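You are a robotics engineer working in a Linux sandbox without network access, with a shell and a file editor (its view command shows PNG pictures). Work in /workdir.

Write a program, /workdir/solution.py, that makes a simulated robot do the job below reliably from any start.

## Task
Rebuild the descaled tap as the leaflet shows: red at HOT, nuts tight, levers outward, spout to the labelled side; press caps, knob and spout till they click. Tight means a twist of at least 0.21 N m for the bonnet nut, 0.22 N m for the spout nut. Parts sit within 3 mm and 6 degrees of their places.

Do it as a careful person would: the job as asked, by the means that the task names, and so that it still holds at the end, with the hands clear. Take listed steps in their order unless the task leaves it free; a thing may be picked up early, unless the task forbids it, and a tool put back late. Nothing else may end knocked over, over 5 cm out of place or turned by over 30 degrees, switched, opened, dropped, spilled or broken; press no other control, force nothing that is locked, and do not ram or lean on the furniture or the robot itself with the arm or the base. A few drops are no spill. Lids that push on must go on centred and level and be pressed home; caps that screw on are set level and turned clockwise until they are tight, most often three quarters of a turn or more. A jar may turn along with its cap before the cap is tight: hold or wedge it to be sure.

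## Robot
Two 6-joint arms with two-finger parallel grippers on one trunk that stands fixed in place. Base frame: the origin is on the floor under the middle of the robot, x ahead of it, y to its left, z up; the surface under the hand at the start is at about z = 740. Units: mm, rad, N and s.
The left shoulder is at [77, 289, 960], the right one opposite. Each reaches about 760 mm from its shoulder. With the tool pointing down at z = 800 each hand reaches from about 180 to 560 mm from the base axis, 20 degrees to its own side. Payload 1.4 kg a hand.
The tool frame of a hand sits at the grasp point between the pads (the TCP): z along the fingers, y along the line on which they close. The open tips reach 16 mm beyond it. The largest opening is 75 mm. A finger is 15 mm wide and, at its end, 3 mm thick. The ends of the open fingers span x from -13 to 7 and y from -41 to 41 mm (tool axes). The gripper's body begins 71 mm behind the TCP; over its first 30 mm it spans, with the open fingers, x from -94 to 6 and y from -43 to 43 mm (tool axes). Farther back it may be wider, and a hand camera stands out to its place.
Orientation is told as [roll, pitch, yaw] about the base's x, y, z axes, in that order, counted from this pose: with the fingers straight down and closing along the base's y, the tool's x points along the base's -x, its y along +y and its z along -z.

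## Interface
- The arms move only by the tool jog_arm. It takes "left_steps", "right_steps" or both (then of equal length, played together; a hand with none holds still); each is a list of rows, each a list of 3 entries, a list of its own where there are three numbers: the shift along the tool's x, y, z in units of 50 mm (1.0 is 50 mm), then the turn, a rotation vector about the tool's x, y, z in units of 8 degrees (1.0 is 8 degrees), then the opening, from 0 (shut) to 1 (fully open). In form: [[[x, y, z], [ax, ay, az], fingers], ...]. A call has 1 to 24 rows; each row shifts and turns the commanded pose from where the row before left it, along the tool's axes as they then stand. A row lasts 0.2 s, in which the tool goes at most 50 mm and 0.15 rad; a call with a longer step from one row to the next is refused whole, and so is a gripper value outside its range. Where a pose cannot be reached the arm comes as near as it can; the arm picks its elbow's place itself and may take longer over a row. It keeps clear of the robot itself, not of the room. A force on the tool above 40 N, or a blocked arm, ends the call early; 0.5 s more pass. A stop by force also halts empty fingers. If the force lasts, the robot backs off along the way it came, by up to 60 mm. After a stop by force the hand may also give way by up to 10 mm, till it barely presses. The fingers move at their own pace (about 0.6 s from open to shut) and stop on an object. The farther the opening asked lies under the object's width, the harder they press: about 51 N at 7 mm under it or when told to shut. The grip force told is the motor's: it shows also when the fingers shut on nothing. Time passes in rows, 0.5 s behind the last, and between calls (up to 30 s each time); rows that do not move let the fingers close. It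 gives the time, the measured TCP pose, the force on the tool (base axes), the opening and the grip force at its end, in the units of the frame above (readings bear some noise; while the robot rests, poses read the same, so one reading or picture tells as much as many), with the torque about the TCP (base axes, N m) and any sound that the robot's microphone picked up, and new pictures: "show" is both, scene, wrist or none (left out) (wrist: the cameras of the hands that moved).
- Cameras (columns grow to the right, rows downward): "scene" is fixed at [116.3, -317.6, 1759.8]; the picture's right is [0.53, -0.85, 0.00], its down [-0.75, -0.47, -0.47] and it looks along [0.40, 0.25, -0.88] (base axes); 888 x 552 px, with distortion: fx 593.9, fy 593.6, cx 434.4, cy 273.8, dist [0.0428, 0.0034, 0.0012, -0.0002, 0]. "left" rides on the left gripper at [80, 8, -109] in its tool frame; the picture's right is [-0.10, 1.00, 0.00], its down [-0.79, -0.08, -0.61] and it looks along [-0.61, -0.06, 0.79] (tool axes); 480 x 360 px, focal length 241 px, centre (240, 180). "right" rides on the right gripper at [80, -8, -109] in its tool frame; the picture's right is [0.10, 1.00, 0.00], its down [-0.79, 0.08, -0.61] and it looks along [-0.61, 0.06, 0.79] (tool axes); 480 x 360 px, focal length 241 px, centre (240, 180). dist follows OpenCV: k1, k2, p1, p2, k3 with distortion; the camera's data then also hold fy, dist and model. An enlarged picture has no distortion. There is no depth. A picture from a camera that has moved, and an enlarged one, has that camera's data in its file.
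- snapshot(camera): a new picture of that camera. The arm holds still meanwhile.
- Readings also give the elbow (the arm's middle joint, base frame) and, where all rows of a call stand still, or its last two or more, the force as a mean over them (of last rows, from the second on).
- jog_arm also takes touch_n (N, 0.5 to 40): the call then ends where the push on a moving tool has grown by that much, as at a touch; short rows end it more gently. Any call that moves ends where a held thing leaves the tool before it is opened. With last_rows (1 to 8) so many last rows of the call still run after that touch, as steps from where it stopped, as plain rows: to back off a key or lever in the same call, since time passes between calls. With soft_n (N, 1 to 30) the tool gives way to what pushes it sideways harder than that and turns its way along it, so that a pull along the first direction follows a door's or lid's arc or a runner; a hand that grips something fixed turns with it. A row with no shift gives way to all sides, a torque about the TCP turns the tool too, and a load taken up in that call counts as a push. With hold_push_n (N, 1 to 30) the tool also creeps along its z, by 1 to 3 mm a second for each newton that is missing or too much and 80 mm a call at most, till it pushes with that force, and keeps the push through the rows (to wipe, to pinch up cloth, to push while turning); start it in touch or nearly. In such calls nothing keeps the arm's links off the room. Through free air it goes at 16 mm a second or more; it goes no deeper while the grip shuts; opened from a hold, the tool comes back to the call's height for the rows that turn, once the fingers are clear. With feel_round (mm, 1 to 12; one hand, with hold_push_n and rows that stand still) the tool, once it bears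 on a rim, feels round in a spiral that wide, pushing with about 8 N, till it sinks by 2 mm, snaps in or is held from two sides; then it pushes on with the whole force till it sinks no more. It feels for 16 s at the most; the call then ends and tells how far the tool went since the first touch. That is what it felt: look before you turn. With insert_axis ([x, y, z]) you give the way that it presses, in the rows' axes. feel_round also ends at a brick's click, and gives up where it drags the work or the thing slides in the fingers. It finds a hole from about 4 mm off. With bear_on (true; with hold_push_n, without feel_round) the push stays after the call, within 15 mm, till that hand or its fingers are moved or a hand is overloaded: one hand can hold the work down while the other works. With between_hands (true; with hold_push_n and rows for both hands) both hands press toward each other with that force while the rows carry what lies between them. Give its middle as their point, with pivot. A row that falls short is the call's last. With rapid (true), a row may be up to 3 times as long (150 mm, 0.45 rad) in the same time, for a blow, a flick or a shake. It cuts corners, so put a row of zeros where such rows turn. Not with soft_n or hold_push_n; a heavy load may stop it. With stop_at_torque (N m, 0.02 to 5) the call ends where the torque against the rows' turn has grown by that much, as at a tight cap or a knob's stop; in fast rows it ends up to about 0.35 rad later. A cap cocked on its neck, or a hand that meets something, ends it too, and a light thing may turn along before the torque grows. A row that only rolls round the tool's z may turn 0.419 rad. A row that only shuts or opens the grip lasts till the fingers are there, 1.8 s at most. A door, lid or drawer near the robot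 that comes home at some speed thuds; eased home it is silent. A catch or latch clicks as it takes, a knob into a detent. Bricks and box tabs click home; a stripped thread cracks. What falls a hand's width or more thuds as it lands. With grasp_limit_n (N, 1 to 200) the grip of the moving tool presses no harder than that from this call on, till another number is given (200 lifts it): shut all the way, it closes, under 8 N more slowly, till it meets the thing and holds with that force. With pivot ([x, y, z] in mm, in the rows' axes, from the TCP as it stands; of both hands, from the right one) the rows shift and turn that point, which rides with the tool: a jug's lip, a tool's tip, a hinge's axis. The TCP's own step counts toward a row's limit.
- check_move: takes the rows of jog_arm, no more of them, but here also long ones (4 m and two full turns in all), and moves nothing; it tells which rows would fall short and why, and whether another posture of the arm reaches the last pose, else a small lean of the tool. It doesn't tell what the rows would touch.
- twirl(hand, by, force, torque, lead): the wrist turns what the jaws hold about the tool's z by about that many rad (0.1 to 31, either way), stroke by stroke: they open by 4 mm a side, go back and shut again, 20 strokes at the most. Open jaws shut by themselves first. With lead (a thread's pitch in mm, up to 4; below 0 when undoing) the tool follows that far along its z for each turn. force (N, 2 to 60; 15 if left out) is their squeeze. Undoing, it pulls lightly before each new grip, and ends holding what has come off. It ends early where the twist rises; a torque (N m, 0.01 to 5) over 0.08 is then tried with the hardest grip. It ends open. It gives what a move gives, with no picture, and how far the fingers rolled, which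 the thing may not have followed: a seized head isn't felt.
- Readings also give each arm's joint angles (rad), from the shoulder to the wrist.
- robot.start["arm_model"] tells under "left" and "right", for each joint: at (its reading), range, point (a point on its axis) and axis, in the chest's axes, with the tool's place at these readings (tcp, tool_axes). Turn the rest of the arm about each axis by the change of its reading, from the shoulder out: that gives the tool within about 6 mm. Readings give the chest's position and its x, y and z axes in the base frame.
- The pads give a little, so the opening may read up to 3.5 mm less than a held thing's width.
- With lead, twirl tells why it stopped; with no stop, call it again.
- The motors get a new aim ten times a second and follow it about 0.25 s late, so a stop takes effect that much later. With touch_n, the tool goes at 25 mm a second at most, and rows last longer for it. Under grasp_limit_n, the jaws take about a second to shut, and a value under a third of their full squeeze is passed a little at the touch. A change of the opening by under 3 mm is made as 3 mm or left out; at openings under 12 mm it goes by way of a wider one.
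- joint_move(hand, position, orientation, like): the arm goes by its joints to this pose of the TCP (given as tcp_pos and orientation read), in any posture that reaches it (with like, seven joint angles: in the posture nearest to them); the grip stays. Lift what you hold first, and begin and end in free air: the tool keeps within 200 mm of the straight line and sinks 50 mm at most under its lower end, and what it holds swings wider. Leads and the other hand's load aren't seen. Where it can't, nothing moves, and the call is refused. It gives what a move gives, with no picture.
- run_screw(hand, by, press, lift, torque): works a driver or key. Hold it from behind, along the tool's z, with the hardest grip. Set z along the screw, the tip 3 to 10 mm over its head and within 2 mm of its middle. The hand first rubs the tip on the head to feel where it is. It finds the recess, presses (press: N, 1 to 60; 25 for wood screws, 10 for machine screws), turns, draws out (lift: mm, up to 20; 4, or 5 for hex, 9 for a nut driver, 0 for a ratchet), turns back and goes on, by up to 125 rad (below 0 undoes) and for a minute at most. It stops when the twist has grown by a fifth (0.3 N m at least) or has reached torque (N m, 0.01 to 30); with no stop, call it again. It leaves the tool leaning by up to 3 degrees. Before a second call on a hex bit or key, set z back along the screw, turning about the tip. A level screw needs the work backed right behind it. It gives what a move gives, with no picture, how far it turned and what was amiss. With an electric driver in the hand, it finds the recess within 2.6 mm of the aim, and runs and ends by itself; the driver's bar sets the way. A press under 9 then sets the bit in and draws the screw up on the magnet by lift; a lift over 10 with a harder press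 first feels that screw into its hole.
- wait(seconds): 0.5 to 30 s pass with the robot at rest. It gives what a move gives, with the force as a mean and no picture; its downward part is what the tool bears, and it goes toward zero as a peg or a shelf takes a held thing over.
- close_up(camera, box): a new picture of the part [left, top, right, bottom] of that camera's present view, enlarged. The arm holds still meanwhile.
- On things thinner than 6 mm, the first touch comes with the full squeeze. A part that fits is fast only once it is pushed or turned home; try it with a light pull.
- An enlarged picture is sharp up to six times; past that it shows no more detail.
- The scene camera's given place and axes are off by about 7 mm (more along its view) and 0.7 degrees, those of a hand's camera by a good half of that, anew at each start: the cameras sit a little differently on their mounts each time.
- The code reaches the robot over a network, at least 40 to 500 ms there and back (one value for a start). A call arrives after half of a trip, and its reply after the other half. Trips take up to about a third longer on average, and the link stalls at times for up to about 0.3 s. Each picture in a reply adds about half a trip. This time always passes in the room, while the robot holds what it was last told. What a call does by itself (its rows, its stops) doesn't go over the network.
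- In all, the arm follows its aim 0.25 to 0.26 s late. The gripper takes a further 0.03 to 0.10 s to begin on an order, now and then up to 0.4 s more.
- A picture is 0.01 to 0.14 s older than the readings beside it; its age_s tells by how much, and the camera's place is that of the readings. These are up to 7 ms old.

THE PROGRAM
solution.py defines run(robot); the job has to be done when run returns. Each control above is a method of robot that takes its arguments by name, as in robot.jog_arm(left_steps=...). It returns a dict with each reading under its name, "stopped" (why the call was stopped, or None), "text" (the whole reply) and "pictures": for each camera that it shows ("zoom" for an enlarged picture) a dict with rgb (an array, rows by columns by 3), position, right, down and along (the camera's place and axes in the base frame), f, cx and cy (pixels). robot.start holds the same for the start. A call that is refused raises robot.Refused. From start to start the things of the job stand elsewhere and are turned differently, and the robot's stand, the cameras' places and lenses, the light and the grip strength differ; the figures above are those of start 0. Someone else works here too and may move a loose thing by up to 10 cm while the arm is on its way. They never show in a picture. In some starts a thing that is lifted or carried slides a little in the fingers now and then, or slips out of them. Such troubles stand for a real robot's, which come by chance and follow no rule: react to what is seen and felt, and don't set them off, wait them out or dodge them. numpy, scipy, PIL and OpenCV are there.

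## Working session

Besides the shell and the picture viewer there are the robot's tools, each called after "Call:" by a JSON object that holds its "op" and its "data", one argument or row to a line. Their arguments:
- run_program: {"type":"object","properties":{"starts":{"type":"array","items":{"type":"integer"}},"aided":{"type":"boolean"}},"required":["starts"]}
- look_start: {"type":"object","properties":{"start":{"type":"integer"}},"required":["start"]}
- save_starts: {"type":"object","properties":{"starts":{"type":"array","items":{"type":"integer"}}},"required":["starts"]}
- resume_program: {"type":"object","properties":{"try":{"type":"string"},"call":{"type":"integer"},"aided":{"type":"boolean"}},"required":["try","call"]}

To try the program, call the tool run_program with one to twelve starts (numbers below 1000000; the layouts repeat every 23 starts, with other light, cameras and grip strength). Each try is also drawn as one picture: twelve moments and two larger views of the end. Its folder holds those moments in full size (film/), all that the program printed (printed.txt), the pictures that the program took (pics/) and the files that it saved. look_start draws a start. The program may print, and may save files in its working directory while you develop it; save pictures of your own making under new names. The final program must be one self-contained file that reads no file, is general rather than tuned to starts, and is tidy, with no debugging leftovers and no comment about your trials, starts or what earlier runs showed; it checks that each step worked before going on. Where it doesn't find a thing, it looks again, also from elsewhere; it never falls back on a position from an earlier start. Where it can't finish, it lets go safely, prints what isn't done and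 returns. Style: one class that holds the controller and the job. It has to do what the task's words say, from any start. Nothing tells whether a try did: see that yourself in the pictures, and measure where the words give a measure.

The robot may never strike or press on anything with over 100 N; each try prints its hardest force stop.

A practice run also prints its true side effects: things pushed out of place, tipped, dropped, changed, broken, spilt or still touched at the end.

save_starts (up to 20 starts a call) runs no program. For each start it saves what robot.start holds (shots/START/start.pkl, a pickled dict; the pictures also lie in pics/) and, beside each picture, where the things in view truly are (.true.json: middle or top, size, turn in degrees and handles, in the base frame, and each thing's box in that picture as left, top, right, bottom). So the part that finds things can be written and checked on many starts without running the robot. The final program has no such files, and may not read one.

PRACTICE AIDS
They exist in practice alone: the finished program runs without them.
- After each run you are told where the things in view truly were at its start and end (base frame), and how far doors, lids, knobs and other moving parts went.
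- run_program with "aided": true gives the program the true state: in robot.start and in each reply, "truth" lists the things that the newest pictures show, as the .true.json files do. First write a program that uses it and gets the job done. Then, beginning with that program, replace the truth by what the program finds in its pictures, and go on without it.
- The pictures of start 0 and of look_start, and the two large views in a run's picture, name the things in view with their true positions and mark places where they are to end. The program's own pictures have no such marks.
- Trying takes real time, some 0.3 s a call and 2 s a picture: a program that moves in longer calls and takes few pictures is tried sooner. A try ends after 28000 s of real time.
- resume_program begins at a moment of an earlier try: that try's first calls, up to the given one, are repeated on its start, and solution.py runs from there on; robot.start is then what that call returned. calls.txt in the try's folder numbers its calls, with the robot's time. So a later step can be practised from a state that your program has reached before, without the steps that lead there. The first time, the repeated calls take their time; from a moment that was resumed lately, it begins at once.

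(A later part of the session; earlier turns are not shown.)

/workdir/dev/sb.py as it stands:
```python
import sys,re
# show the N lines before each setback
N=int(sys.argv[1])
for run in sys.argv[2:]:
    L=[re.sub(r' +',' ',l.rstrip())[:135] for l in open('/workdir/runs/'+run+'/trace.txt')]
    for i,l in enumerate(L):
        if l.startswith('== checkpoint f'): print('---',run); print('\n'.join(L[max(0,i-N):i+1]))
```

```bash
cd /workdir && python3 dev/sb.py 6 runs/057_start97 runs/057_start96 runs/057_start99 runs/057_start95 | cut -c1-150; awk '/^## washer left/{f=1} /^## cartridge/{f=0} f' runs/057_start102/trace.txt | cut -c1-150 | head -60
```

```text
## washer left  tipped 0 ('left', 44, 0) yaw 2 -46 call 395
    take 1 [485.56 201.67 739.18] [-1.51 -4.45 38.34  0.15  0.57 -1.03]
    take 0.35 [485.09 202.12 738.95] [-1.28 -0.46 12.86  0.06  0.19 -0.16]
    take 0.07 [484.69 201.8  738.95] [ 0.15 -0.68  2.7   0.07 -0.04 -0.26]
    settled [-0.57  0.32 -1.28  0.68  0.14  0.17]
    width 13.7 4.6
    held cam [-2.3  -1.72 -2.24] grip change [ 0.87 -0.84 -0.94 -0.57 -0.47  0.  ] [0.89]
    line_up 80 h 19.9 [  1.61   4.52 -15.88   0.93   1.1    0.02]
    held cam [-2.33 -2.41 -2.28] grip change [-0.28  0.3   0.1   0.01  0.1  -0.  ] [0.92]
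    line_up 80 h 8.0 [-2.48  2.73 -3.98 -0.35  1.17  0.01]
   [434] jog_arm stopped in row 5 (left hand): the held thing left the tool; the commanded pose is now the measured one []
washer: the arm stopped: stopped in row 5 (left hand): the held thing left the tool; the commanded pose is now the measured one
== checkpoint f434 call 434 t 811.0
   [436] jog_arm stopped in row 6 (left hand): the held thing left the tool; the commanded pose is now the measured one []
    held cam [-3.26  0.18 -3.32] grip change [ 1.74 -4.09 -3.54  0.58  0.54 -0.  ] [ 0.59 -0.05]
    line_up 80 h -2.2 [ 1.49  0.42  6.16 -1.67 -1.09 -0.1 ]
   [442] jog_arm stopped in row 5 (left hand): the held thing left the tool; the commanded pose is now the measured one []
washer: the arm stopped: stopped in row 5 (left hand): the held thing left the tool; the commanded pose is now the measured one
== checkpoint f442 call 442 t 823.0
## washer right  tipped 0 ('right', 14, 0) yaw 45 15 call 455
    take 1 [366.78   1.35 740.81] [ 0.99 -0.49 40.95  0.22 -0.04  0.32]
    take 0.35 [366.     0.47 739.53] [ 1.57 -0.04 14.74 -0.   -0.14 -0.28]
    take 0.07 [365.97   1.15 739.4 ] [ 0.7  -0.76  3.11 -0.02  0.17 -0.13]
    settled [ 0.75  0.5   0.49  0.4   0.45 -0.27]
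    width 13.0 6.1
    held cam [-0.06  1.67 -0.59] grip change [-0.32 -0.06  1.71  0.29  0.24 -0.  ] [0.8]
    line_up 80 h 15.0 [  2.17  -3.02 -10.97  -0.17   0.15  -0.4 ]
    held cam [ 0.21  0.85 -1.61] grip change [ 0.11 -0.08 -0.08  0.21 -0.23 -0.  ] [0.76]
    line_up 80 h 3.6 [-0.02  0.72  0.    1.28  0.01 -0.01]
    held cam [ 0.36  0.52 -1.49] grip change [ 0.05  0.03 -0.04  0.54  0.15 -0.  ] [0.79]
    line_up 80 h 3.6 [-0.03  0.25  0.    0.64  0.08  0.01]
      dip lead 27 left 7.4 [-2.6 -1.   0.1]
      dip lead 34 left -6.1 [-4.2 -1.1  0.9]
    held cam [0.84 0.56 0.  ] grip change [-0.04  0.02  0.05  0.53  0.06 -0.  ] [0.71 0.66]
    gate 80 at -2.7 [-0.37 -0.36  0.    1.07  1.34  0.  ]
== checkpoint h492 call 492 t 921.2
    washer 1.791759469228055 1.5581446180465497 0.2682639865946794 [-110.58  -32.35  194.77]
== checkpoint 5 call 494 t 924.1Traceback (most recent call last):
  File "/workdir/dev/sb.py", line 5, in <module>
    L=[re.sub(r' +',' ',l.rstrip())[:135] for l in open('/workdir/runs/'+run+'/trace.txt')]
                                                   ~~~~^^^^^^^^^^^^^^^^^^^^^^^^^^^^^^^^^^^
FileNotFoundError: [Errno 2] No such file or directory: '/workdir/runs/runs/057_start97/trace.txt'
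```

```bash
cd /workdir && ls src exp dev && wc -l src/*.py && cat src/a_head.py src/b_solids.py src/b_tap.py src/b_uparts.py src/b_vkinds.py src/c_const.py
```

```text
dev:
V.pkl
V2.pkl
ba.py
base0.py
base1.py
bow.py
cands.pkl
common.py
core.py
d1.py
d2.py
d3.py
ds.py
ds2.py
ed.py
f1.py
f2.py
f3.py
fl.py
g.pkl
g1.py
g2.py
g3.py
g4.py
go.sh
harness.py
k1.py
k2.py
k3.py
kin.py
kn.py
lg.py
mk.sh
moved.py
n1.py
nv.py
p1.py
pl.py
pl1.py
pu.py
r1.py
r2.py
r3.py
rd.py
reach.py
rg.py
rg2.py
rg3.py
sb.py
scenecams.pkl
sf.py
sf2.py
sf3.py
sf4.py
shape.py
slips.py
sp.py
sp2.py
sp3.py
sq.py
sum.py
t1.py
t2.py
t3.py
t4.py
t5.py
t6.py
t7.py
tl.py
tr.sh
tt.py
v1.py
ver.py
viz.py
vv.py
wb.py

exp:
drop.py
e1.py
e2.py
e3.py
e4.py
e5.py
full.py
inj.py
lib.py
m.py
seal.py

src:
a_head.py
b_solids.py
b_tap.py
b_uparts.py
b_vkinds.py
c_const.py
m_motion.py
n_see.py
p_plan.py
p_survey.py
q_handle.py
q_screw.py
q_swing.py
r_job.py
z_run.py
   119 src/a_head.py
   323 src/b_solids.py
    24 src/b_tap.py
    44 src/b_uparts.py
    62 src/b_vkinds.py
    46 src/c_const.py
   247 src/m_motion.py
    97 src/n_see.py
   267 src/p_plan.py
   210 src/p_survey.py
   487 src/q_handle.py
    57 src/q_screw.py
    73 src/q_swing.py
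   198 src/r_job.py
     4 src/z_run.py
  2258 total
"""Rebuilds the basin tap, part by part, in the order of its leaflet.

Lengths are in mm, angles in rad.  Poses are 4 x 4 matrices.  A small motion is six numbers: a shift, then a rotation
vector about a given point.
"""
import re
from contextlib import suppress
from itertools import product
from types import SimpleNamespace as Record

import cv2
import numpy as np
from scipy.optimize import least_squares
from scipy.spatial import cKDTree
from scipy.spatial.transform import Rotation

DEG = np.pi / 180
AHEAD, LEFT, UP = np.eye(3)
FINGERS_DOWN = np.diag([-1.0, 1.0, -1.0])
UNTURNED = np.zeros((1, 3))
TIPPED = np.vstack([UNTURNED] + [[np.cos(a), np.sin(a), 0] for a in np.arange(6) * np.pi / 3]) * 9 * DEG
JOINTS = [0, 1, 3, 4, 5, 6]
FINGERTIP, PAD = np.array([7.0, 0.0, 16.0]), np.array([0.5, 0.0, 12.0])
TIP_CORNERS, HEEL = np.array([FINGERTIP, [-6, 0, 16]]), np.array([[-94, 50, -64], [-94, -50, -64]])
CAMERA_BODY, CAMERA_RADIUS = np.array([87.0, 0.0, -118.0]), 30.0
SPARE = 16.0


# ---------------------------------------------------------------------------------------------------------------- poses

def turn(vector):
    return cv2.Rodrigues(np.array(vector, float))[0]


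def frame(position=(0, 0, 0), rotation=np.eye(3)):
    pose = np.eye(4)
    pose[:3, :3], pose[:3, 3] = rotation, position
    return pose


def inverse(pose):
    return frame(-pose[:3, :3].T @ pose[:3, 3], pose[:3, :3].T)


def apply(pose, points):
    return np.asarray(points, float) @ pose[:3, :3].T + pose[:3, 3]


def shifted(pose, by):
    return frame(pose[:3, 3] + by, pose[:3, :3])


def shifts(*ranges):
    """All shifts on a grid, as poses.  Each range is an array of vectors."""
    vectors = np.zeros((1, 3))
    for steps in ranges:
        vectors = (vectors[:, None] + steps).reshape(-1, 3)
    poses = np.tile(np.eye(4), (len(vectors), 1, 1))
    poses[:, :3, 3] = vectors
    return poses


def both_ways(direction, reach, step):
    return np.outer(np.arange(-int(reach / step), int(reach / step) + 1) * step, direction)


def motion(step, pivot):
    rotation = turn(step[3:])
    return frame(pivot + step[:3] - rotation @ pivot, rotation)


def difference(start, end):
    return np.r_[end[:3, 3] - start[:3, 3], cv2.Rodrigues(end[:3, :3] @ start[:3, :3].T)[0][:, 0]]


def leaning(tilt, yaw):
    """The tool's orientation with the fingers leaning by tilt from straight down toward the heading yaw."""
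    return turn([0, 0, yaw]) @ turn([0, -tilt, 0]) @ FINGERS_DOWN


def spin(angle, point=np.zeros(3)):
    """A turn about the vertical through a point."""
    return motion(np.array([0, 0, 0, 0, 0, angle]), point)


def lean_of(pose):
    return float(np.arccos(np.clip(pose[2, 2], -1, 1)))


def resting(place, yaw=0.0, tipped=0, height=0.0):
    """The pose of a thing over a place, with its top tipped by so many degrees toward the heading yaw."""
    return frame(place + height * UP, turn(yaw * UP) @ turn(tipped * DEG * LEFT))


def tipping(pose):
    """By how many degrees a thing at rest is tipped, in steps of six."""
    return 6 * round(lean_of(pose) / (6 * DEG)) if lean_of(pose) > 26 * DEG else 0


def bearing(vector):
    return float(np.arctan2(vector[1], vector[0]))


def wrap(angle, period=2 * np.pi):
    return (angle + period / 2) % period - period / 2


def unit(vectors):
    return vectors / np.maximum(np.linalg.norm(vectors, axis=-1, keepdims=True), 1e-9)


def best_first(entries):
    """Sorts entries by the score that each begins with."""
    return sorted(entries, key=lambda entry: -entry[0])


def norm(vector):
    return float(np.linalg.norm(vector))


# --------------------------------------------------------------------------------------------------------------- solids
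# A solid tells which of its edges may show from an eye point (as points and tangents), and which points lie inside it.

def segment(start, end, spacing=2.0):
    start, end = np.array(start, float), np.array(end, float)
    count = int(np.clip(norm(end - start) / spacing, 2, 30))
    points = start + (np.arange(count)[:, None] + 0.5) / count * (end - start)
    return np.hstack([points, np.tile(unit(end - start), (count, 1))])


def circle(radius, z):
    count = int(np.clip(3 * radius, 20, 56))
    angles = (np.arange(count) + 0.5) * 2 * np.pi / count
    c, s = np.cos(angles), np.sin(angles)
    return np.column_stack([radius * c, radius * s, np.full(count, z), -s, c, np.zeros(count)])


def thinned(points):
    return points[np.unique(np.round(points / 4), axis=0, return_index=True)[1]]


def lathe(profile, pose=np.eye(4), sides=0, rims=None, bends=()):
    """A body of revolution.  The (r, z) profile runs up the outside; with sides, its widest part is a prism.  Of its
    corners, the rims always show as edges and the bends only as outline."""
    profile = np.array(profile, float)
    widest, low, high = profile[:, 0].max(), profile[:, 1].min(), profile[:, 1].max()
    section = np.zeros((int(10 * (high - low)) + 5, int(10 * widest) + 5), np.uint8)
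    cv2.fillPoly(section, [np.round(10 * (profile - [0, low]) + [0, 2]).astype(np.int32)], 1)
    section = cv2.erode(section, np.ones((3, 3), np.uint8)) > 0
    angles = (np.arange(sides + 1) + 0.5) * 2 * np.pi / max(sides, 1)
    corners = np.column_stack([np.cos(angles), np.sin(angles)]) * widest / np.cos(np.pi / max(sides, 3))
    fixed = [np.zeros((0, 6))]
    for r, z in profile if rims is None else profile[rims]:
        if sides and r == widest:
            fixed += [segment([*a, z], [*b, z]) for a, b in zip(corners, corners[1:])]
        elif r > 0:
            fixed.append(circle(r, z))
    walls = [(a, b) for a, b in zip(profile, profile[1:]) if b[1] - a[1] > 2]

    def edges(eye):
        found = list(fixed)
        for i in bends:
            ring = circle(*profile[i])
            ray = eye - ring[:, :3]
            outward = (ray[:, :2] * ring[:, :2]).sum(1) / profile[i, 0]
            below, above = (dz * outward - dr * ray[:, 2] for dr, dz in np.diff(profile[i - 1:i + 2], axis=0))
            found.append(ring[below * above < 0])
        for (r0, z0), (r1, z1) in walls:
            if sides and r0 == r1 == widest:
                found += [segment([*a, z0], [*a, z1]) for a in corners[1:]]
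                continue
            cosine = (r0 + (r1 - r0) / (z1 - z0) * (eye[2] - z0)) / max(np.hypot(*eye[:2]), 1e-6)
            for sign in (1, -1) if abs(cosine) < 0.95 else ():
                angle = np.arctan2(eye[1], eye[0]) + sign * np.arccos(cosine)
                way = np.array([np.cos(angle), np.sin(angle)])
                found.append(segment([*(r0 * way), z0], [*(r1 * way), z1], 1.5))
        return np.vstack(found)

    def inside(p):
        r = np.hypot(p[..., 0], p[..., 1])
        if sides:
            flat = r * np.cos(wrap(np.arctan2(p[..., 1], p[..., 0]), 2 * np.pi / sides))
            r = np.maximum(flat, np.minimum(r, widest - 1))
        return section[np.clip(10 * (p[..., 2] - low) + 2.5, 0, len(section) - 1).astype(int),
                       np.minimum(10 * r + 0.5, section.shape[1] - 1).astype(int)]

    reach = 1.16 * widest
    levels = np.vstack([np.linspace(a, b, int(norm(b - a) / 6) + 2) for a, b in zip(profile, profile[1:])])
    skin = np.vstack([circle(r * (reach / widest if sides else 1), z)[::2, :3] for r, z in levels])
    return Record(pose=pose, edges=edges, inside=inside, skin=thinned(skin), low=np.array([-reach, -reach, low]),
                  high=np.array([reach, reach, high]))


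def rod(start, end, radius):
    """A cylinder of which only the flanks show."""
    way = np.array(end, float) - start
    rotation = Rotation.align_vectors([way], [UP])[0].as_matrix()
    return lathe([(0, 0), (radius, 0), (radius, norm(way)), (0, norm(way))], frame(start, rotation), rims=[])


def block(low, high, lines=()):
    """A box that hides what is behind it, and shows the given lines."""
    low, high = np.array(low, float), np.array(high, float)
    fixed = np.vstack([np.zeros((0, 6))] + [segment(a, b, 4) for a, b in lines])
    x, y = np.meshgrid(*(np.linspace(a, b, int((b - a) / 9) + 2) for a, b in zip(low[:2], high[:2])))
    skin = np.column_stack([x.ravel(), y.ravel(), np.full(x.size, high[2])])
    return Record(pose=np.eye(4), edges=lambda eye: fixed, skin=skin, low=low, high=high,
                  inside=lambda p: ((p > low + 0.1) & (p < high - 0.1)).all(-1))


def board(x, y, z, rounding):
    """A board with rounded edges that lies on the table."""
    half, middle = np.array([x, y, z / 2]) - rounding, np.array([0, 0, z / 2])
    solids = []
    for along, first, second in np.eye(3), np.eye(3)[[1, 2, 0]], np.eye(3)[[2, 0, 1]]:
        solids.append(block(middle - half - rounding * along, middle + half + rounding * along))
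        for corner in first + second, first - second, second - first, -first - second:
            solids.append(rod(middle + half * (corner - along), middle + half * (corner + along), rounding))
    return solids


def squashed(solid, ratio):
    """A rubber ring that is pinched to a ratio of its width along y."""
    scale = np.array([1, ratio, 1])
    return Record(pose=solid.pose, edges=lambda eye: solid.edges(eye / scale) * np.tile(scale, 2), skin=solid.skin * scale,
                  inside=lambda p: solid.inside(p / scale), low=solid.low * scale, high=solid.high * scale)


def skin(body):
    return np.vstack([apply(body.pose @ solid.pose, solid.skin) for solid in body.solids])


def finger_thickness(z):
    return np.interp(z, [-62, -15, 14], [27, 8, 2.3])


def fingers(width):
    """The gripper at an opening, in the tool's frame."""
    def inside(p):
        x, y, z = p[..., 0], np.abs(p[..., 1]) - width / 2, p[..., 2]
        return (x < 8) & (x > 0.925 * (z - 14) - 7.5) & (z < 15.5) & (y > 0.2) & (y < finger_thickness(z) + 1.5)

    half = max(46, width / 2 + 32)
    return [Record(pose=np.eye(4), inside=inside, low=np.array([-80, low, -64]), high=np.array([8, low + 30, 16]))
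            for low in (width / 2, -width / 2 - 30)] + [block([-94, -half, -100], [14, half, -64])]


def gripper_gap(points, narrow, wide):
    """How near points in the tool's frame come to the hand, while its opening goes from narrow to wide."""
    def outside(*excess):
        excess = np.array(excess)
        return (np.linalg.norm(np.maximum(excess, 0), axis=0) + np.minimum(excess.max(0), 0)).min(initial=200)

    x, y, z = points[:, 0], np.abs(points[:, 1]), points[:, 2]
    return min(outside(np.maximum(x - 7, 0.73 * (0.925 * (z - 16) - 6 - x)), np.maximum(z - 16, -71 - z),
                       np.maximum(narrow / 2 - y, y - wide / 2 - finger_thickness(z))),
               outside(np.maximum(x - 8, -94 - x), y - max(48, wide / 2 + 30), np.maximum(z + 64, -105 - z)),
               outside(np.hypot(x + 44, y) - 52, np.maximum(z + 100, -280 - z)),
               outside(np.maximum(x - 80, -x), y - 20, np.abs(z + 122) - 18),
               outside(np.linalg.norm(points - CAMERA_BODY, axis=1) - CAMERA_RADIUS))


def fingertips(width):
    """The outline of the fingertips as the hand's camera sees it, in the tool's frame."""
    edges = []
    for side in (1, -1):
        for start, end, spacing in (((6, 0, 14.2), (-5, 0, 14.2), 1), ((-7, 0, 13.1), (-26.4, 0, -7.8), 2),
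                                    ((7, 2.5, 13.2), (7, 7.8, -13.8), 2), ((7, 0.3, 14.2), (7, 2, 14.2), 0.2)):
            edges.append(segment(*((np.array(p) + [0, width / 2, 0]) * [1, side, 1] for p in (start, end)), spacing))
    return np.vstack(edges)


def hidden(points, eye, bodies):
    """Which points the bodies hide from the eye."""
    result = np.zeros(len(points), bool)
    for body in bodies:
        for solid in body.solids:
            local = inverse(body.pose @ solid.pose)
            start = apply(local, points)
            ray = apply(local, eye) - start
            ray[np.abs(ray) < 1e-9] = 1e-9
            a, b = (solid.low - start) / ray, (solid.high - start) / ray
            near, far = np.maximum(np.minimum(a, b).max(1), 0), np.minimum(np.maximum(a, b).min(1), 1)
            hit = np.flatnonzero((near < far) & ~result)
            if len(hit):
                steps = near[hit, None] + (far - near)[hit, None] * np.linspace(0.02, 0.98, 32)
                result[hit] = solid.inside(start[hit, None] + ray[hit, None] * steps[..., None]).any(1)
    return result


# ------------------------------------------------------------------------------------------------------------- pictures

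def project(view, points):
    local = (points - view.pose[:3, 3]) @ view.pose[:3, :3]
    return local[..., :2] / np.maximum(local[..., 2:], 1) * view.f + view.centre


def in_picture(view, pixels, margin=3):
    return ((pixels > margin) & (pixels < np.array(view.image.shape[1::-1]) - 1 - margin)).all(-1)


def pixels_per_mm(view, point):
    return view.f / max((point - view.pose[:3, 3]) @ view.pose[:3, 2], 1)


def normals(view, edges):
    along = project(view, edges[:, :3] + 0.1 * edges[:, 3:]) - project(view, edges[:, :3])
    return unit(along[:, ::-1] * [1, -1])


def move_edges(pose, edges):
    return np.hstack([apply(pose, edges[:, :3]), edges[:, 3:] @ pose[:3, :3].T])


def outline(view, bodies, others=(), margin=3):
    """The edges of the bodies that show in a view, when the other bodies stand there too."""
    eye, edges = view.pose[:3, 3], []
    for body in bodies:
        for solid in body.solids:
            pose = body.pose @ solid.pose
            edges.append(move_edges(pose, solid.edges(apply(inverse(pose), eye))))
    edges = np.vstack(edges)
    edges = edges[in_picture(view, project(view, edges[:, :3]), margin)]
    return edges[~hidden(edges[:, :3], eye, [*bodies, *others])]


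def edge_maps(view, blur):
    """How much each pixel looks like an edge, for eight directions of its normal."""
    blur = max(1.0, round(2 * blur) / 2)
    if blur not in view.maps:
< truncated lines 455-486 >
...against that of what it rests on."""
    points, eye = skin(body), view.pose[:3, 3]
    low, high = points.min(0), points.max(0)
    around = circle((high - low)[:2].max() * 0.58 + 7, low[2])[:, :3] + (low + high) / 2 * [1, 1, 0]
    return colour_at(view, points[~hidden(points, eye, [body, *others])]) - colour_at(view, around)


def nearest_edges(view, pixels, normal, reach):
    """Looks along each normal for a strong edge close by.  Returns the offsets and strengths."""
    offsets = np.arange(-reach - 1, reach + 1.01, 0.5)
    profile = 0
    for aside in (-1.5, 0, 1.5):
        at = (pixels[:, None] + normal[:, None] * offsets[:, None] + aside * normal[:, None, ::-1] * [1, -1]).astype('f')
        profile = profile + cv2.remap(view.image, at[..., 0], at[..., 1], cv2.INTER_CUBIC, borderMode=cv2.BORDER_REPLICATE)
    slope = np.linalg.norm(profile[:, 2:] - profile[:, :-2], axis=2) / 3
    before, middle, after, offsets = slope[:, :-2], slope[:, 1:-1], slope[:, 2:], offsets[2:-2]
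    merit = (middle >= before) & (middle > after) & (middle > 0.6 + 1.7 * view.noise)
    merit = merit * np.sqrt(middle) * np.exp(-0.5 * (offsets / (0.6 * reach)) ** 2)
    best = np.arange(len(pixels)), merit.argmax(1)
    a, b, c = before[best], middle[best], after[best]
    return offsets[best[1]] + 0.25 * (a - c) / np.minimum(a - 2 * b + c, -1e-6), b * (merit[best] > 0)


def align(sights, pivot, spread, reaches, start=np.eye(4)):
    """Finds the rigid motion that lays edges onto their pictures.  sights are (view, edges); spread is how far each of
    the six numbers of the motion may be expected to go.  Returns the motion, its information and the matched share."""
    prior, moved, share = np.diag(1 / np.square(spread)), start, 0.0
    information = prior
    sights = [(view, edges) for view, edges in sights if len(edges)]
    for reach in reaches if sights else ():
        matches = []
        for view, edges in sights:
            now = move_edges(moved, edges)
            pixels, normal = project(view, now[:, :3]), normals(view, now)
            offset, strength = nearest_edges(view, pixels, normal, reach * view.grain)
            matches.append((view, edges[:, :3], normal, pixels + normal * offset[:, None], strength / (strength + 3)))
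        for _ in range(4):
            step = difference(frame(pivot), moved @ frame(pivot))
            information, pull, hits = prior.copy(), -prior @ step, []
            for view, points, normal, seen, trust in matches:
                points = apply(moved, points)
                pixels, depth = project(view, points), (points - view.pose[:3, 3]) @ view.pose[:3, 2]
                error = ((seen - pixels) * normal).sum(1) / view.grain
                slope = np.column_stack([normal * view.f, -((pixels - view.centre) * normal).sum(1)])
                slope = slope @ view.pose[:3, :3].T / (depth[:, None] * view.grain)
                jacobian = np.hstack([slope, np.cross(points - apply(moved, pivot), slope)])
                weight = trust / (1 + (3.5 * error / reach) ** 2) / (0.5 * reach) ** 2
                information += jacobian.T @ (jacobian * weight[:, None])
                pull += jacobian.T @ (weight * error)
                hits.append((np.abs(error) < 0.8) & (trust > 0))
            moved = motion(np.linalg.solve(information, pull), apply(moved, pivot)) @ moved
            share = sum(map(np.sum, hits)) / max(sum(map(len, hits)), 30)
    return moved, information, share


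def search(views, body, grid, turns, blur, others=()):
    """Tries a body at each of the turns and shifts.  Returns the mean score of the best pose, and that pose.  Poses are
    ranked by what their edges score beyond chance, so that hiding edges neither helps nor hurts."""
    best = -np.inf, -1.0, body.pose
    for vector in turns:
        trial = Record(pose=frame(body.pose[:3, 3], turn(vector) @ body.pose[:3, :3]), solids=body.solids)
        sights = [(view, outline(view, [trial], others, -60)[::2]) for view in views]
        count = sum(len(edges) for _, edges in sights)
        total = sum(rate(view, edges, grid, blur) * len(edges) for view, edges in sights if len(edges))
        if count and total.max() - 0.25 * count > best[0]:
            best = total.max() - 0.25 * count, total.max() / count, grid[total.argmax()] @ trial.pose
    return best[1:]


def refine(views, body, pivot, spread, others=()):
    """Fits a body's pose to the views.  Returns the share of its edges that then show where they should."""
    for reaches in (4, 3), (2.5, 2, 1.5):
        sights = [(view, outline(view, [body], others)) for view in views]
        moved, _, share = align(sights, apply(body.pose, pivot), spread, reaches)
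        body.pose = moved @ body.pose
    return share


def level_grid(reach, step):
    return shifts(both_ways(AHEAD, reach, step), both_ways(LEFT, reach, step))


# --------------------------------------------------------------------------------------------------------------- models
# The tap's frame stands on the table under the middle post, with -x toward the labels.

SIDE_POST = 76.0
GUIDE = 33.0


def tap_solids():
    solids = board(58, 130, 30.3, 2.5) + [block([-42, -95, 30], [42, 95, 49.5])]
    for side in (1, -1):
        corners = [(-58.1, side * y, z) for y, z in ((56, 9.7), (96, 9.7), (96, 23.7), (56, 23.7), (56, 9.7))]
        solids += [block([0, 0, 0], [1, 1, 1], zip(corners, corners[1:])),
                   lathe([(0, 49), (4.2, 49), (4.2, 50), (0, 50)], frame([-32, side * 61, 0]), rims=[2]),
                   lathe([(0, 50), (12.8, 50), (12.8, 79.6), (12.6, 80), (9.9, 80), (8.7, 78.9), (8.7, 58), (0, 58)],
                         frame([0, side * SIDE_POST, 0]), rims=[3, 5])]
    return solids + [
        lathe([(0, 50), (12.8, 50), (12.8, 66), (8.8, 66), (8.8, 79.3), (8.3, 80), (6, 80), (5.05, 79), (5.05, 58), (0, 58)],
              rims=[2, 4, 7]),
        lathe([(0, 50), (6.75, 50), (6.75, 68), (4, 68), (3.15, 67.2), (3.15, 50)], frame([GUIDE, 0, 0]), rims=[2, 4])]


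def rack_solids():
    return board(22, 110, 38, 1)


STUB, RISER, BOW, DROP, TUBE = 32.5, 86.3, 48, 22, 8.9


def spout_solids():
    """The riser is left without edges: its chrome mirrors streaks that look more like its outline than its outline does."""
    angles = np.linspace(0, np.pi, 11)
    bow = np.column_stack([BOW * (1 - np.cos(angles)), 0 * angles, STUB + RISER + BOW * np.sin(angles)])
    foot = lathe([(0, 0), (3.7, 0), (4.7, 1), (4.7, STUB), (12.5, STUB), (12.5, STUB + 5.8), (TUBE, STUB + 8.6),
                  (TUBE, STUB + 14), (0, STUB + 14)], rims=[1, 2, 4, 5, 6])
    riser = rod((STUB + 13) * UP, bow[0], TUBE)
    riser.edges = lambda eye: np.zeros((0, 6))
    outlet = lathe([(0, -DROP), (10.1, -DROP), (10.1, 12 - DROP), (TUBE, 12 - DROP), (TUBE, 0), (0, 0)], frame(bow[-1]),
                   rims=[1, 2])
    return [foot, riser, outlet] + [rod(a, b, TUBE) for a, b in zip(bow, bow[1:])]


SHAPES = {
    'ring': [lathe([(14.3, 0), (24, 0), (24.45, 0.45), (24.45, 6.9), (23.5, 8), (14.3, 8), (13.55, 7.1), (13.55, 0.8)],
                   rims=[2, 3, 4, 5, 6, 7])],
    'washer': [lathe([(3.5, 0), (7.8, 0), (8.25, 0.45), (8.25, 9.55), (7.8, 10), (4.3, 10), (3.5, 9.2)], rims=[2, 3, 6],
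                     bends=[4])],
    'seal': [lathe([(9.9, 0), (12, 0), (12.45, 0.45), (12.45, 9.55), (12, 10), (9.9, 10), (9.2, 9.3), (9.2, 0.7)],
                   rims=[2, 3, 6, 7], bends=[4])],
    'cartridge': [lathe([(0, 0), (6.5, 0), (7.5, 1), (7.5, 14), (11.45, 14), (11.45, 18), (7.5, 18), (7.5, 33), (6.5, 34),
                         (3.9, 34), (3.9, 53), (2.9, 54), (0, 54)], rims=[2, 4, 5, 6, 7, 9, 10, 11], bends=[8])],
    'bonnet nut': [lathe([(13.2, 0), (16, 0), (16, 14), (7.83, 14), (7.83, 10), (13.2, 10)], sides=6,
                         rims=[0, 1, 2, 3])],
    'spout nut': [lathe([(13.2, 0), (17.9, 0), (17.9, 28), (13.2, 40), (6.8, 40), (5.55, 38.5), (5.55, 30), (13.2, 22)],
                        rims=[0, 1, 3, 4, 5])],
    'bell': [lathe([(21, 0), (23.45, 0), (23.45, 25), (22.3, 30), (19, 36.5), (13.5, 42), (7.95, 42), (7.95, 39), (21, 27)],
                   rims=[0, 1, 5, 6], bends=[2, 3, 4])],
    'lever': [lathe([(4.2, 0), (12, 0), (12.5, 0.5), (12.5, 12.5), (12, 13), (5.1, 13), (4.2, 12.1)], rims=[2, 3, 5, 6]),
              lathe([(0, 12), (3.8, 12), (6.2, 56), (5.4, 62), (2.3, 65.3), (0, 65.3)],
                    frame([0, 0, 7], turn([0, np.pi / 2, 0])), rims=[4], bends=[2, 3])],
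    'cap': [lathe([(4.9, 0), (8.95, 0), (8.95, 7.2), (8.05, 10.25), (4.5, 11.6), (0, 12), (0, 7), (4.1, 7), (4.1, 0.8)],
                  rims=[0, 1, 2, 3, 8], bends=[4])],
    'rod': [lathe([(0, 0), (2, 0), (2.95, 1), (2.95, 89), (2, 90), (0, 90)], rims=[2, 3, 4])],
    'knob': [lathe([(3.7, 0), (8, 0), (8, 7.75), (8, 13.6), (6.95, 15.6), (5.25, 17.3), (0, 18), (0, 7), (3, 7), (3, 0.7)],
                   rims=[0, 1, 2], bends=[3, 4, 5])],
    'spout': spout_solids(),
}


def kind(hold, width, squeeze, gates, seat, sights, period=0, headings=(), tilts=range(8, 57, 6), entry=7.0, play=0.6):
    """How a kind of part is handled.  hold: how high up the fingertips take it; width and squeeze (N): the grip there.
    gates: the heights over the table at which its bottom meets something on its way down; entry: how far it is taken
    past each; play: how far off it may be there; seat: the height at which it ends.  sights: the (x, z, span) of what is
    looked at meanwhile.  Parts that are not round have a period, and the headings from which the hand can take them.
    Angles are in degrees."""
    return Record(hold=hold * UP, width=width, squeeze=squeeze, gates=gates, entry=entry, play=play, seat=seat,
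                  sights=sights, period=period * DEG, keyed=period == 360, headings=np.array(headings) * DEG,
                  tilts=np.array(tilts) * DEG, opening=width + SPARE)


KINDS = {
    'ring': kind(1.2, 48.9, 40, (80,), 50, [(0, -6, 98)]),
    'seal': kind(2, 24.9, 20, (80,), 66, [(0, -2, 70)], entry=1),
    'washer': kind(3.5, 16.5, 20, (80,), 56, [(0, -2, 70)], entry=1),
    'cartridge': kind(21, 15, 40, (80,), 66, [(0, 17, 85)], tilts=range(8, 69, 6)),
    'bonnet nut': kind(2, 32, 40, (120, 90), 74, [(0, -3, 70)], 60, range(30, 360, 60)),
    'spout nut': kind(10, 35.8, 40, (80,), 58, [(0, 12, 76)]),
    'bell': kind(8, 46.9, 40, (120, 88, 61), 58, [(0, 10, 94)]),
    'lever': kind(2, 25, 40, (120,), 100, [(20, 0, 90)], 360, [*range(-30, 31, 15), *range(135, 226, 15)]),
    'cap': kind(3.5, 17.9, 30, (120,), 113.5, [(0, -4, 70)]),
    'rod': kind(70, 5.9, 30, (68,), 50, [(0, 10, 70), (0, 62, 90)]),
    'knob': kind(4, 16, 45, (140,), 133, [(0, -22, 115)]),
    'spout': kind(STUB + 30, 2 * TUBE, 200, (98,), 98 - STUB, [(0, 22, 90), (BOW, 120, 170)], 360,
                  [*range(100, 131, 3), *range(230, 261, 3)], range(62, 75, 3), 10, 1.3),
}

# Rubber parts are held by closing the fingers only to these openings.
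SOFT = {'seal': 17.0, 'washer': 13.3}

# Parts that sit tight: the opening with which the fingertips push them home, and the height at which they bear on them.
PUSHED = {'seal': (19.5, 10), 'washer': (0, 10), 'cartridge': (0, 54), 'cap': (0, 12), 'knob': (0, 18)}
CLICKING = 'cap', 'knob', 'spout'

# What the parts weigh (N), where that is enough to bend the arm.
WEIGHTS = {'spout': 1.3}

# Parts that stay free to swing: the point by which they are set straight, its width, and how far off it may end.
HANDLES = {'lever': ((47, 0, 3), 11.5, 2.2), 'knob': ((0, 0, 4), 16, 2.0)}

# A lever hangs a little till its cap is on; a seal that tips off its post stays hooked on it.
DROOP = motion(np.array([0, 0, 0, 0, 4 * DEG, 0]), 12.5 * AHEAD)
HOOKED = resting(2 * AHEAD, tipped=46, height=10)

# The colours of parts against the table's, as logarithms of ratios; how high the parts in the rack stand.
TINTS = {('seal', None): (-0.4, 0.07, -0.44), ('washer', None): (-0.72, -0.88, -1.0), ('knob', None): (-0.1, -0.3, -0.8),
         ('bonnet nut', None): (-0.13, -0.22, -0.95), ('cap', 'red'): (0.5, -0.6, -0.8), ('cap', 'blue'): (-0.5, -0.3, 0.1)}
RACKED = {'cartridge': 24, 'rod': 0, 'spout': 38 - STUB}

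# How a part may come to rest after a fall: by how many degrees it is tipped, and how high its bottom's middle is then.
FALLEN = {'seal': {90: 12.45}, 'washer': {90: 8.25}, 'cartridge': {102: 15},
          'bonnet nut': {90: 16, 180: 14}, 'spout nut': {90: 17.9, 180: 40}, 'bell': {90: 23.45, 108: 30.5, 180: 42},
          'cap': {90: 8.95, 180: 12}, 'knob': {90: 8, 180: 18}}

# The leaflet's steps: each part, its colour, and its post (1 on the HOT side, -1 on the COLD side, 0 in the middle).
STEPS = [('ring', None, 1), ('ring', None, 0), ('ring', None, -1),
         ('seal', None, 0), ('washer', None, 1), ('washer', None, -1),
         ('cartridge', 'red', 1), ('cartridge', 'blue', -1),
         ('bonnet nut', None, 1), ('bonnet nut', None, -1), ('spout nut', None, 0),
         ('bell', None, 1), ('bell', None, -1), ('lever', None, -1), ('lever', None, 1),
         ('cap', 'red', 1), ('cap', 'blue', -1), ('rod', None, 0), ('knob', None, 0), ('spout', None, 0)]

# The joints: how far each trails its aim (moving up, moving down), and how it answers a short kick.
LAG = np.array([[6, 30, 12, 22, 18, 15], [-6, -37, -25, -22, -18, -15]]) / 1000
KICK = np.array([15, 45, 0, 30, 26, 19]) / 1000
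PULSE_YIELD = np.array([0.45, 0.6, 1, 0.44, 0.33, 0.37])
LONGEST_PULSE = np.array([5, 8, 1, 14, 14, 20]) / 1000
SCATTER = np.array([1.5, 2.0, 0, 0.8, 0.6, 0.6]) / 1000
SHOULDER, ELBOW = 1, 2
STIFFNESS = np.array([80, 80, 80, 10, 10, 10]) * 1000.0
STRAIGHTEST_ELBOW = 0.5

# How far an arm's joint zeros, base and camera may be off, and what a calibrated arm still misses.
CALIBRATION_SPREAD = np.r_[[0.03] * 6, 14, 14, 2.5, 0.004, 0.004, 0.015, 0.3, 0.3, 0.3, [0.005] * 3]
MODEL_ERROR = np.array([0.8, 0.8, 0.8, 0.004, 0.004, 0.004])

TABLE = 740.0
OVERHEAD = 235.0
HOVER = 4.0
TRAVEL_GAP = 20.0
STROKE = 60 * DEG
TIGHT = 0.4
ASKEW = 7 * DEG
RELAY_COST = 12.0
ATTEMPTS = 7
PUSHES = np.array([2, 5, 8, 11, 15, 19, 23, 27, 31, 34])


class Setback(Exception):
    """A step did not work as planned."""


class TapBuilder:
    def __init__(self, robot):
        self.robot, self.clicked = robot, False
        self.scene_camera = self.camera_pose(robot.start['pictures']['scene'])
        self.arms = self.left, self.right = self.make_arm('left'), self.make_arm('right')
        self.tap, self.rack, self.hot_side = None, None, 0
        self.parts = [Record(name=name, colour=colour, kind=KINDS[name], solids=SHAPES[name], state='lost', pose=None,
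                             seat=None, grip=None, width=0.0, route=None, tried=[], on_post=False, jammed=False, sag=0.0)
                      for name, colour, _ in STEPS]

    @staticmethod
    def camera_pose(picture):
        axes = np.array([picture['right'], picture['down'], picture['along']]).T
        return frame(picture['position'], Rotation.from_matrix(axes).as_matrix())
```

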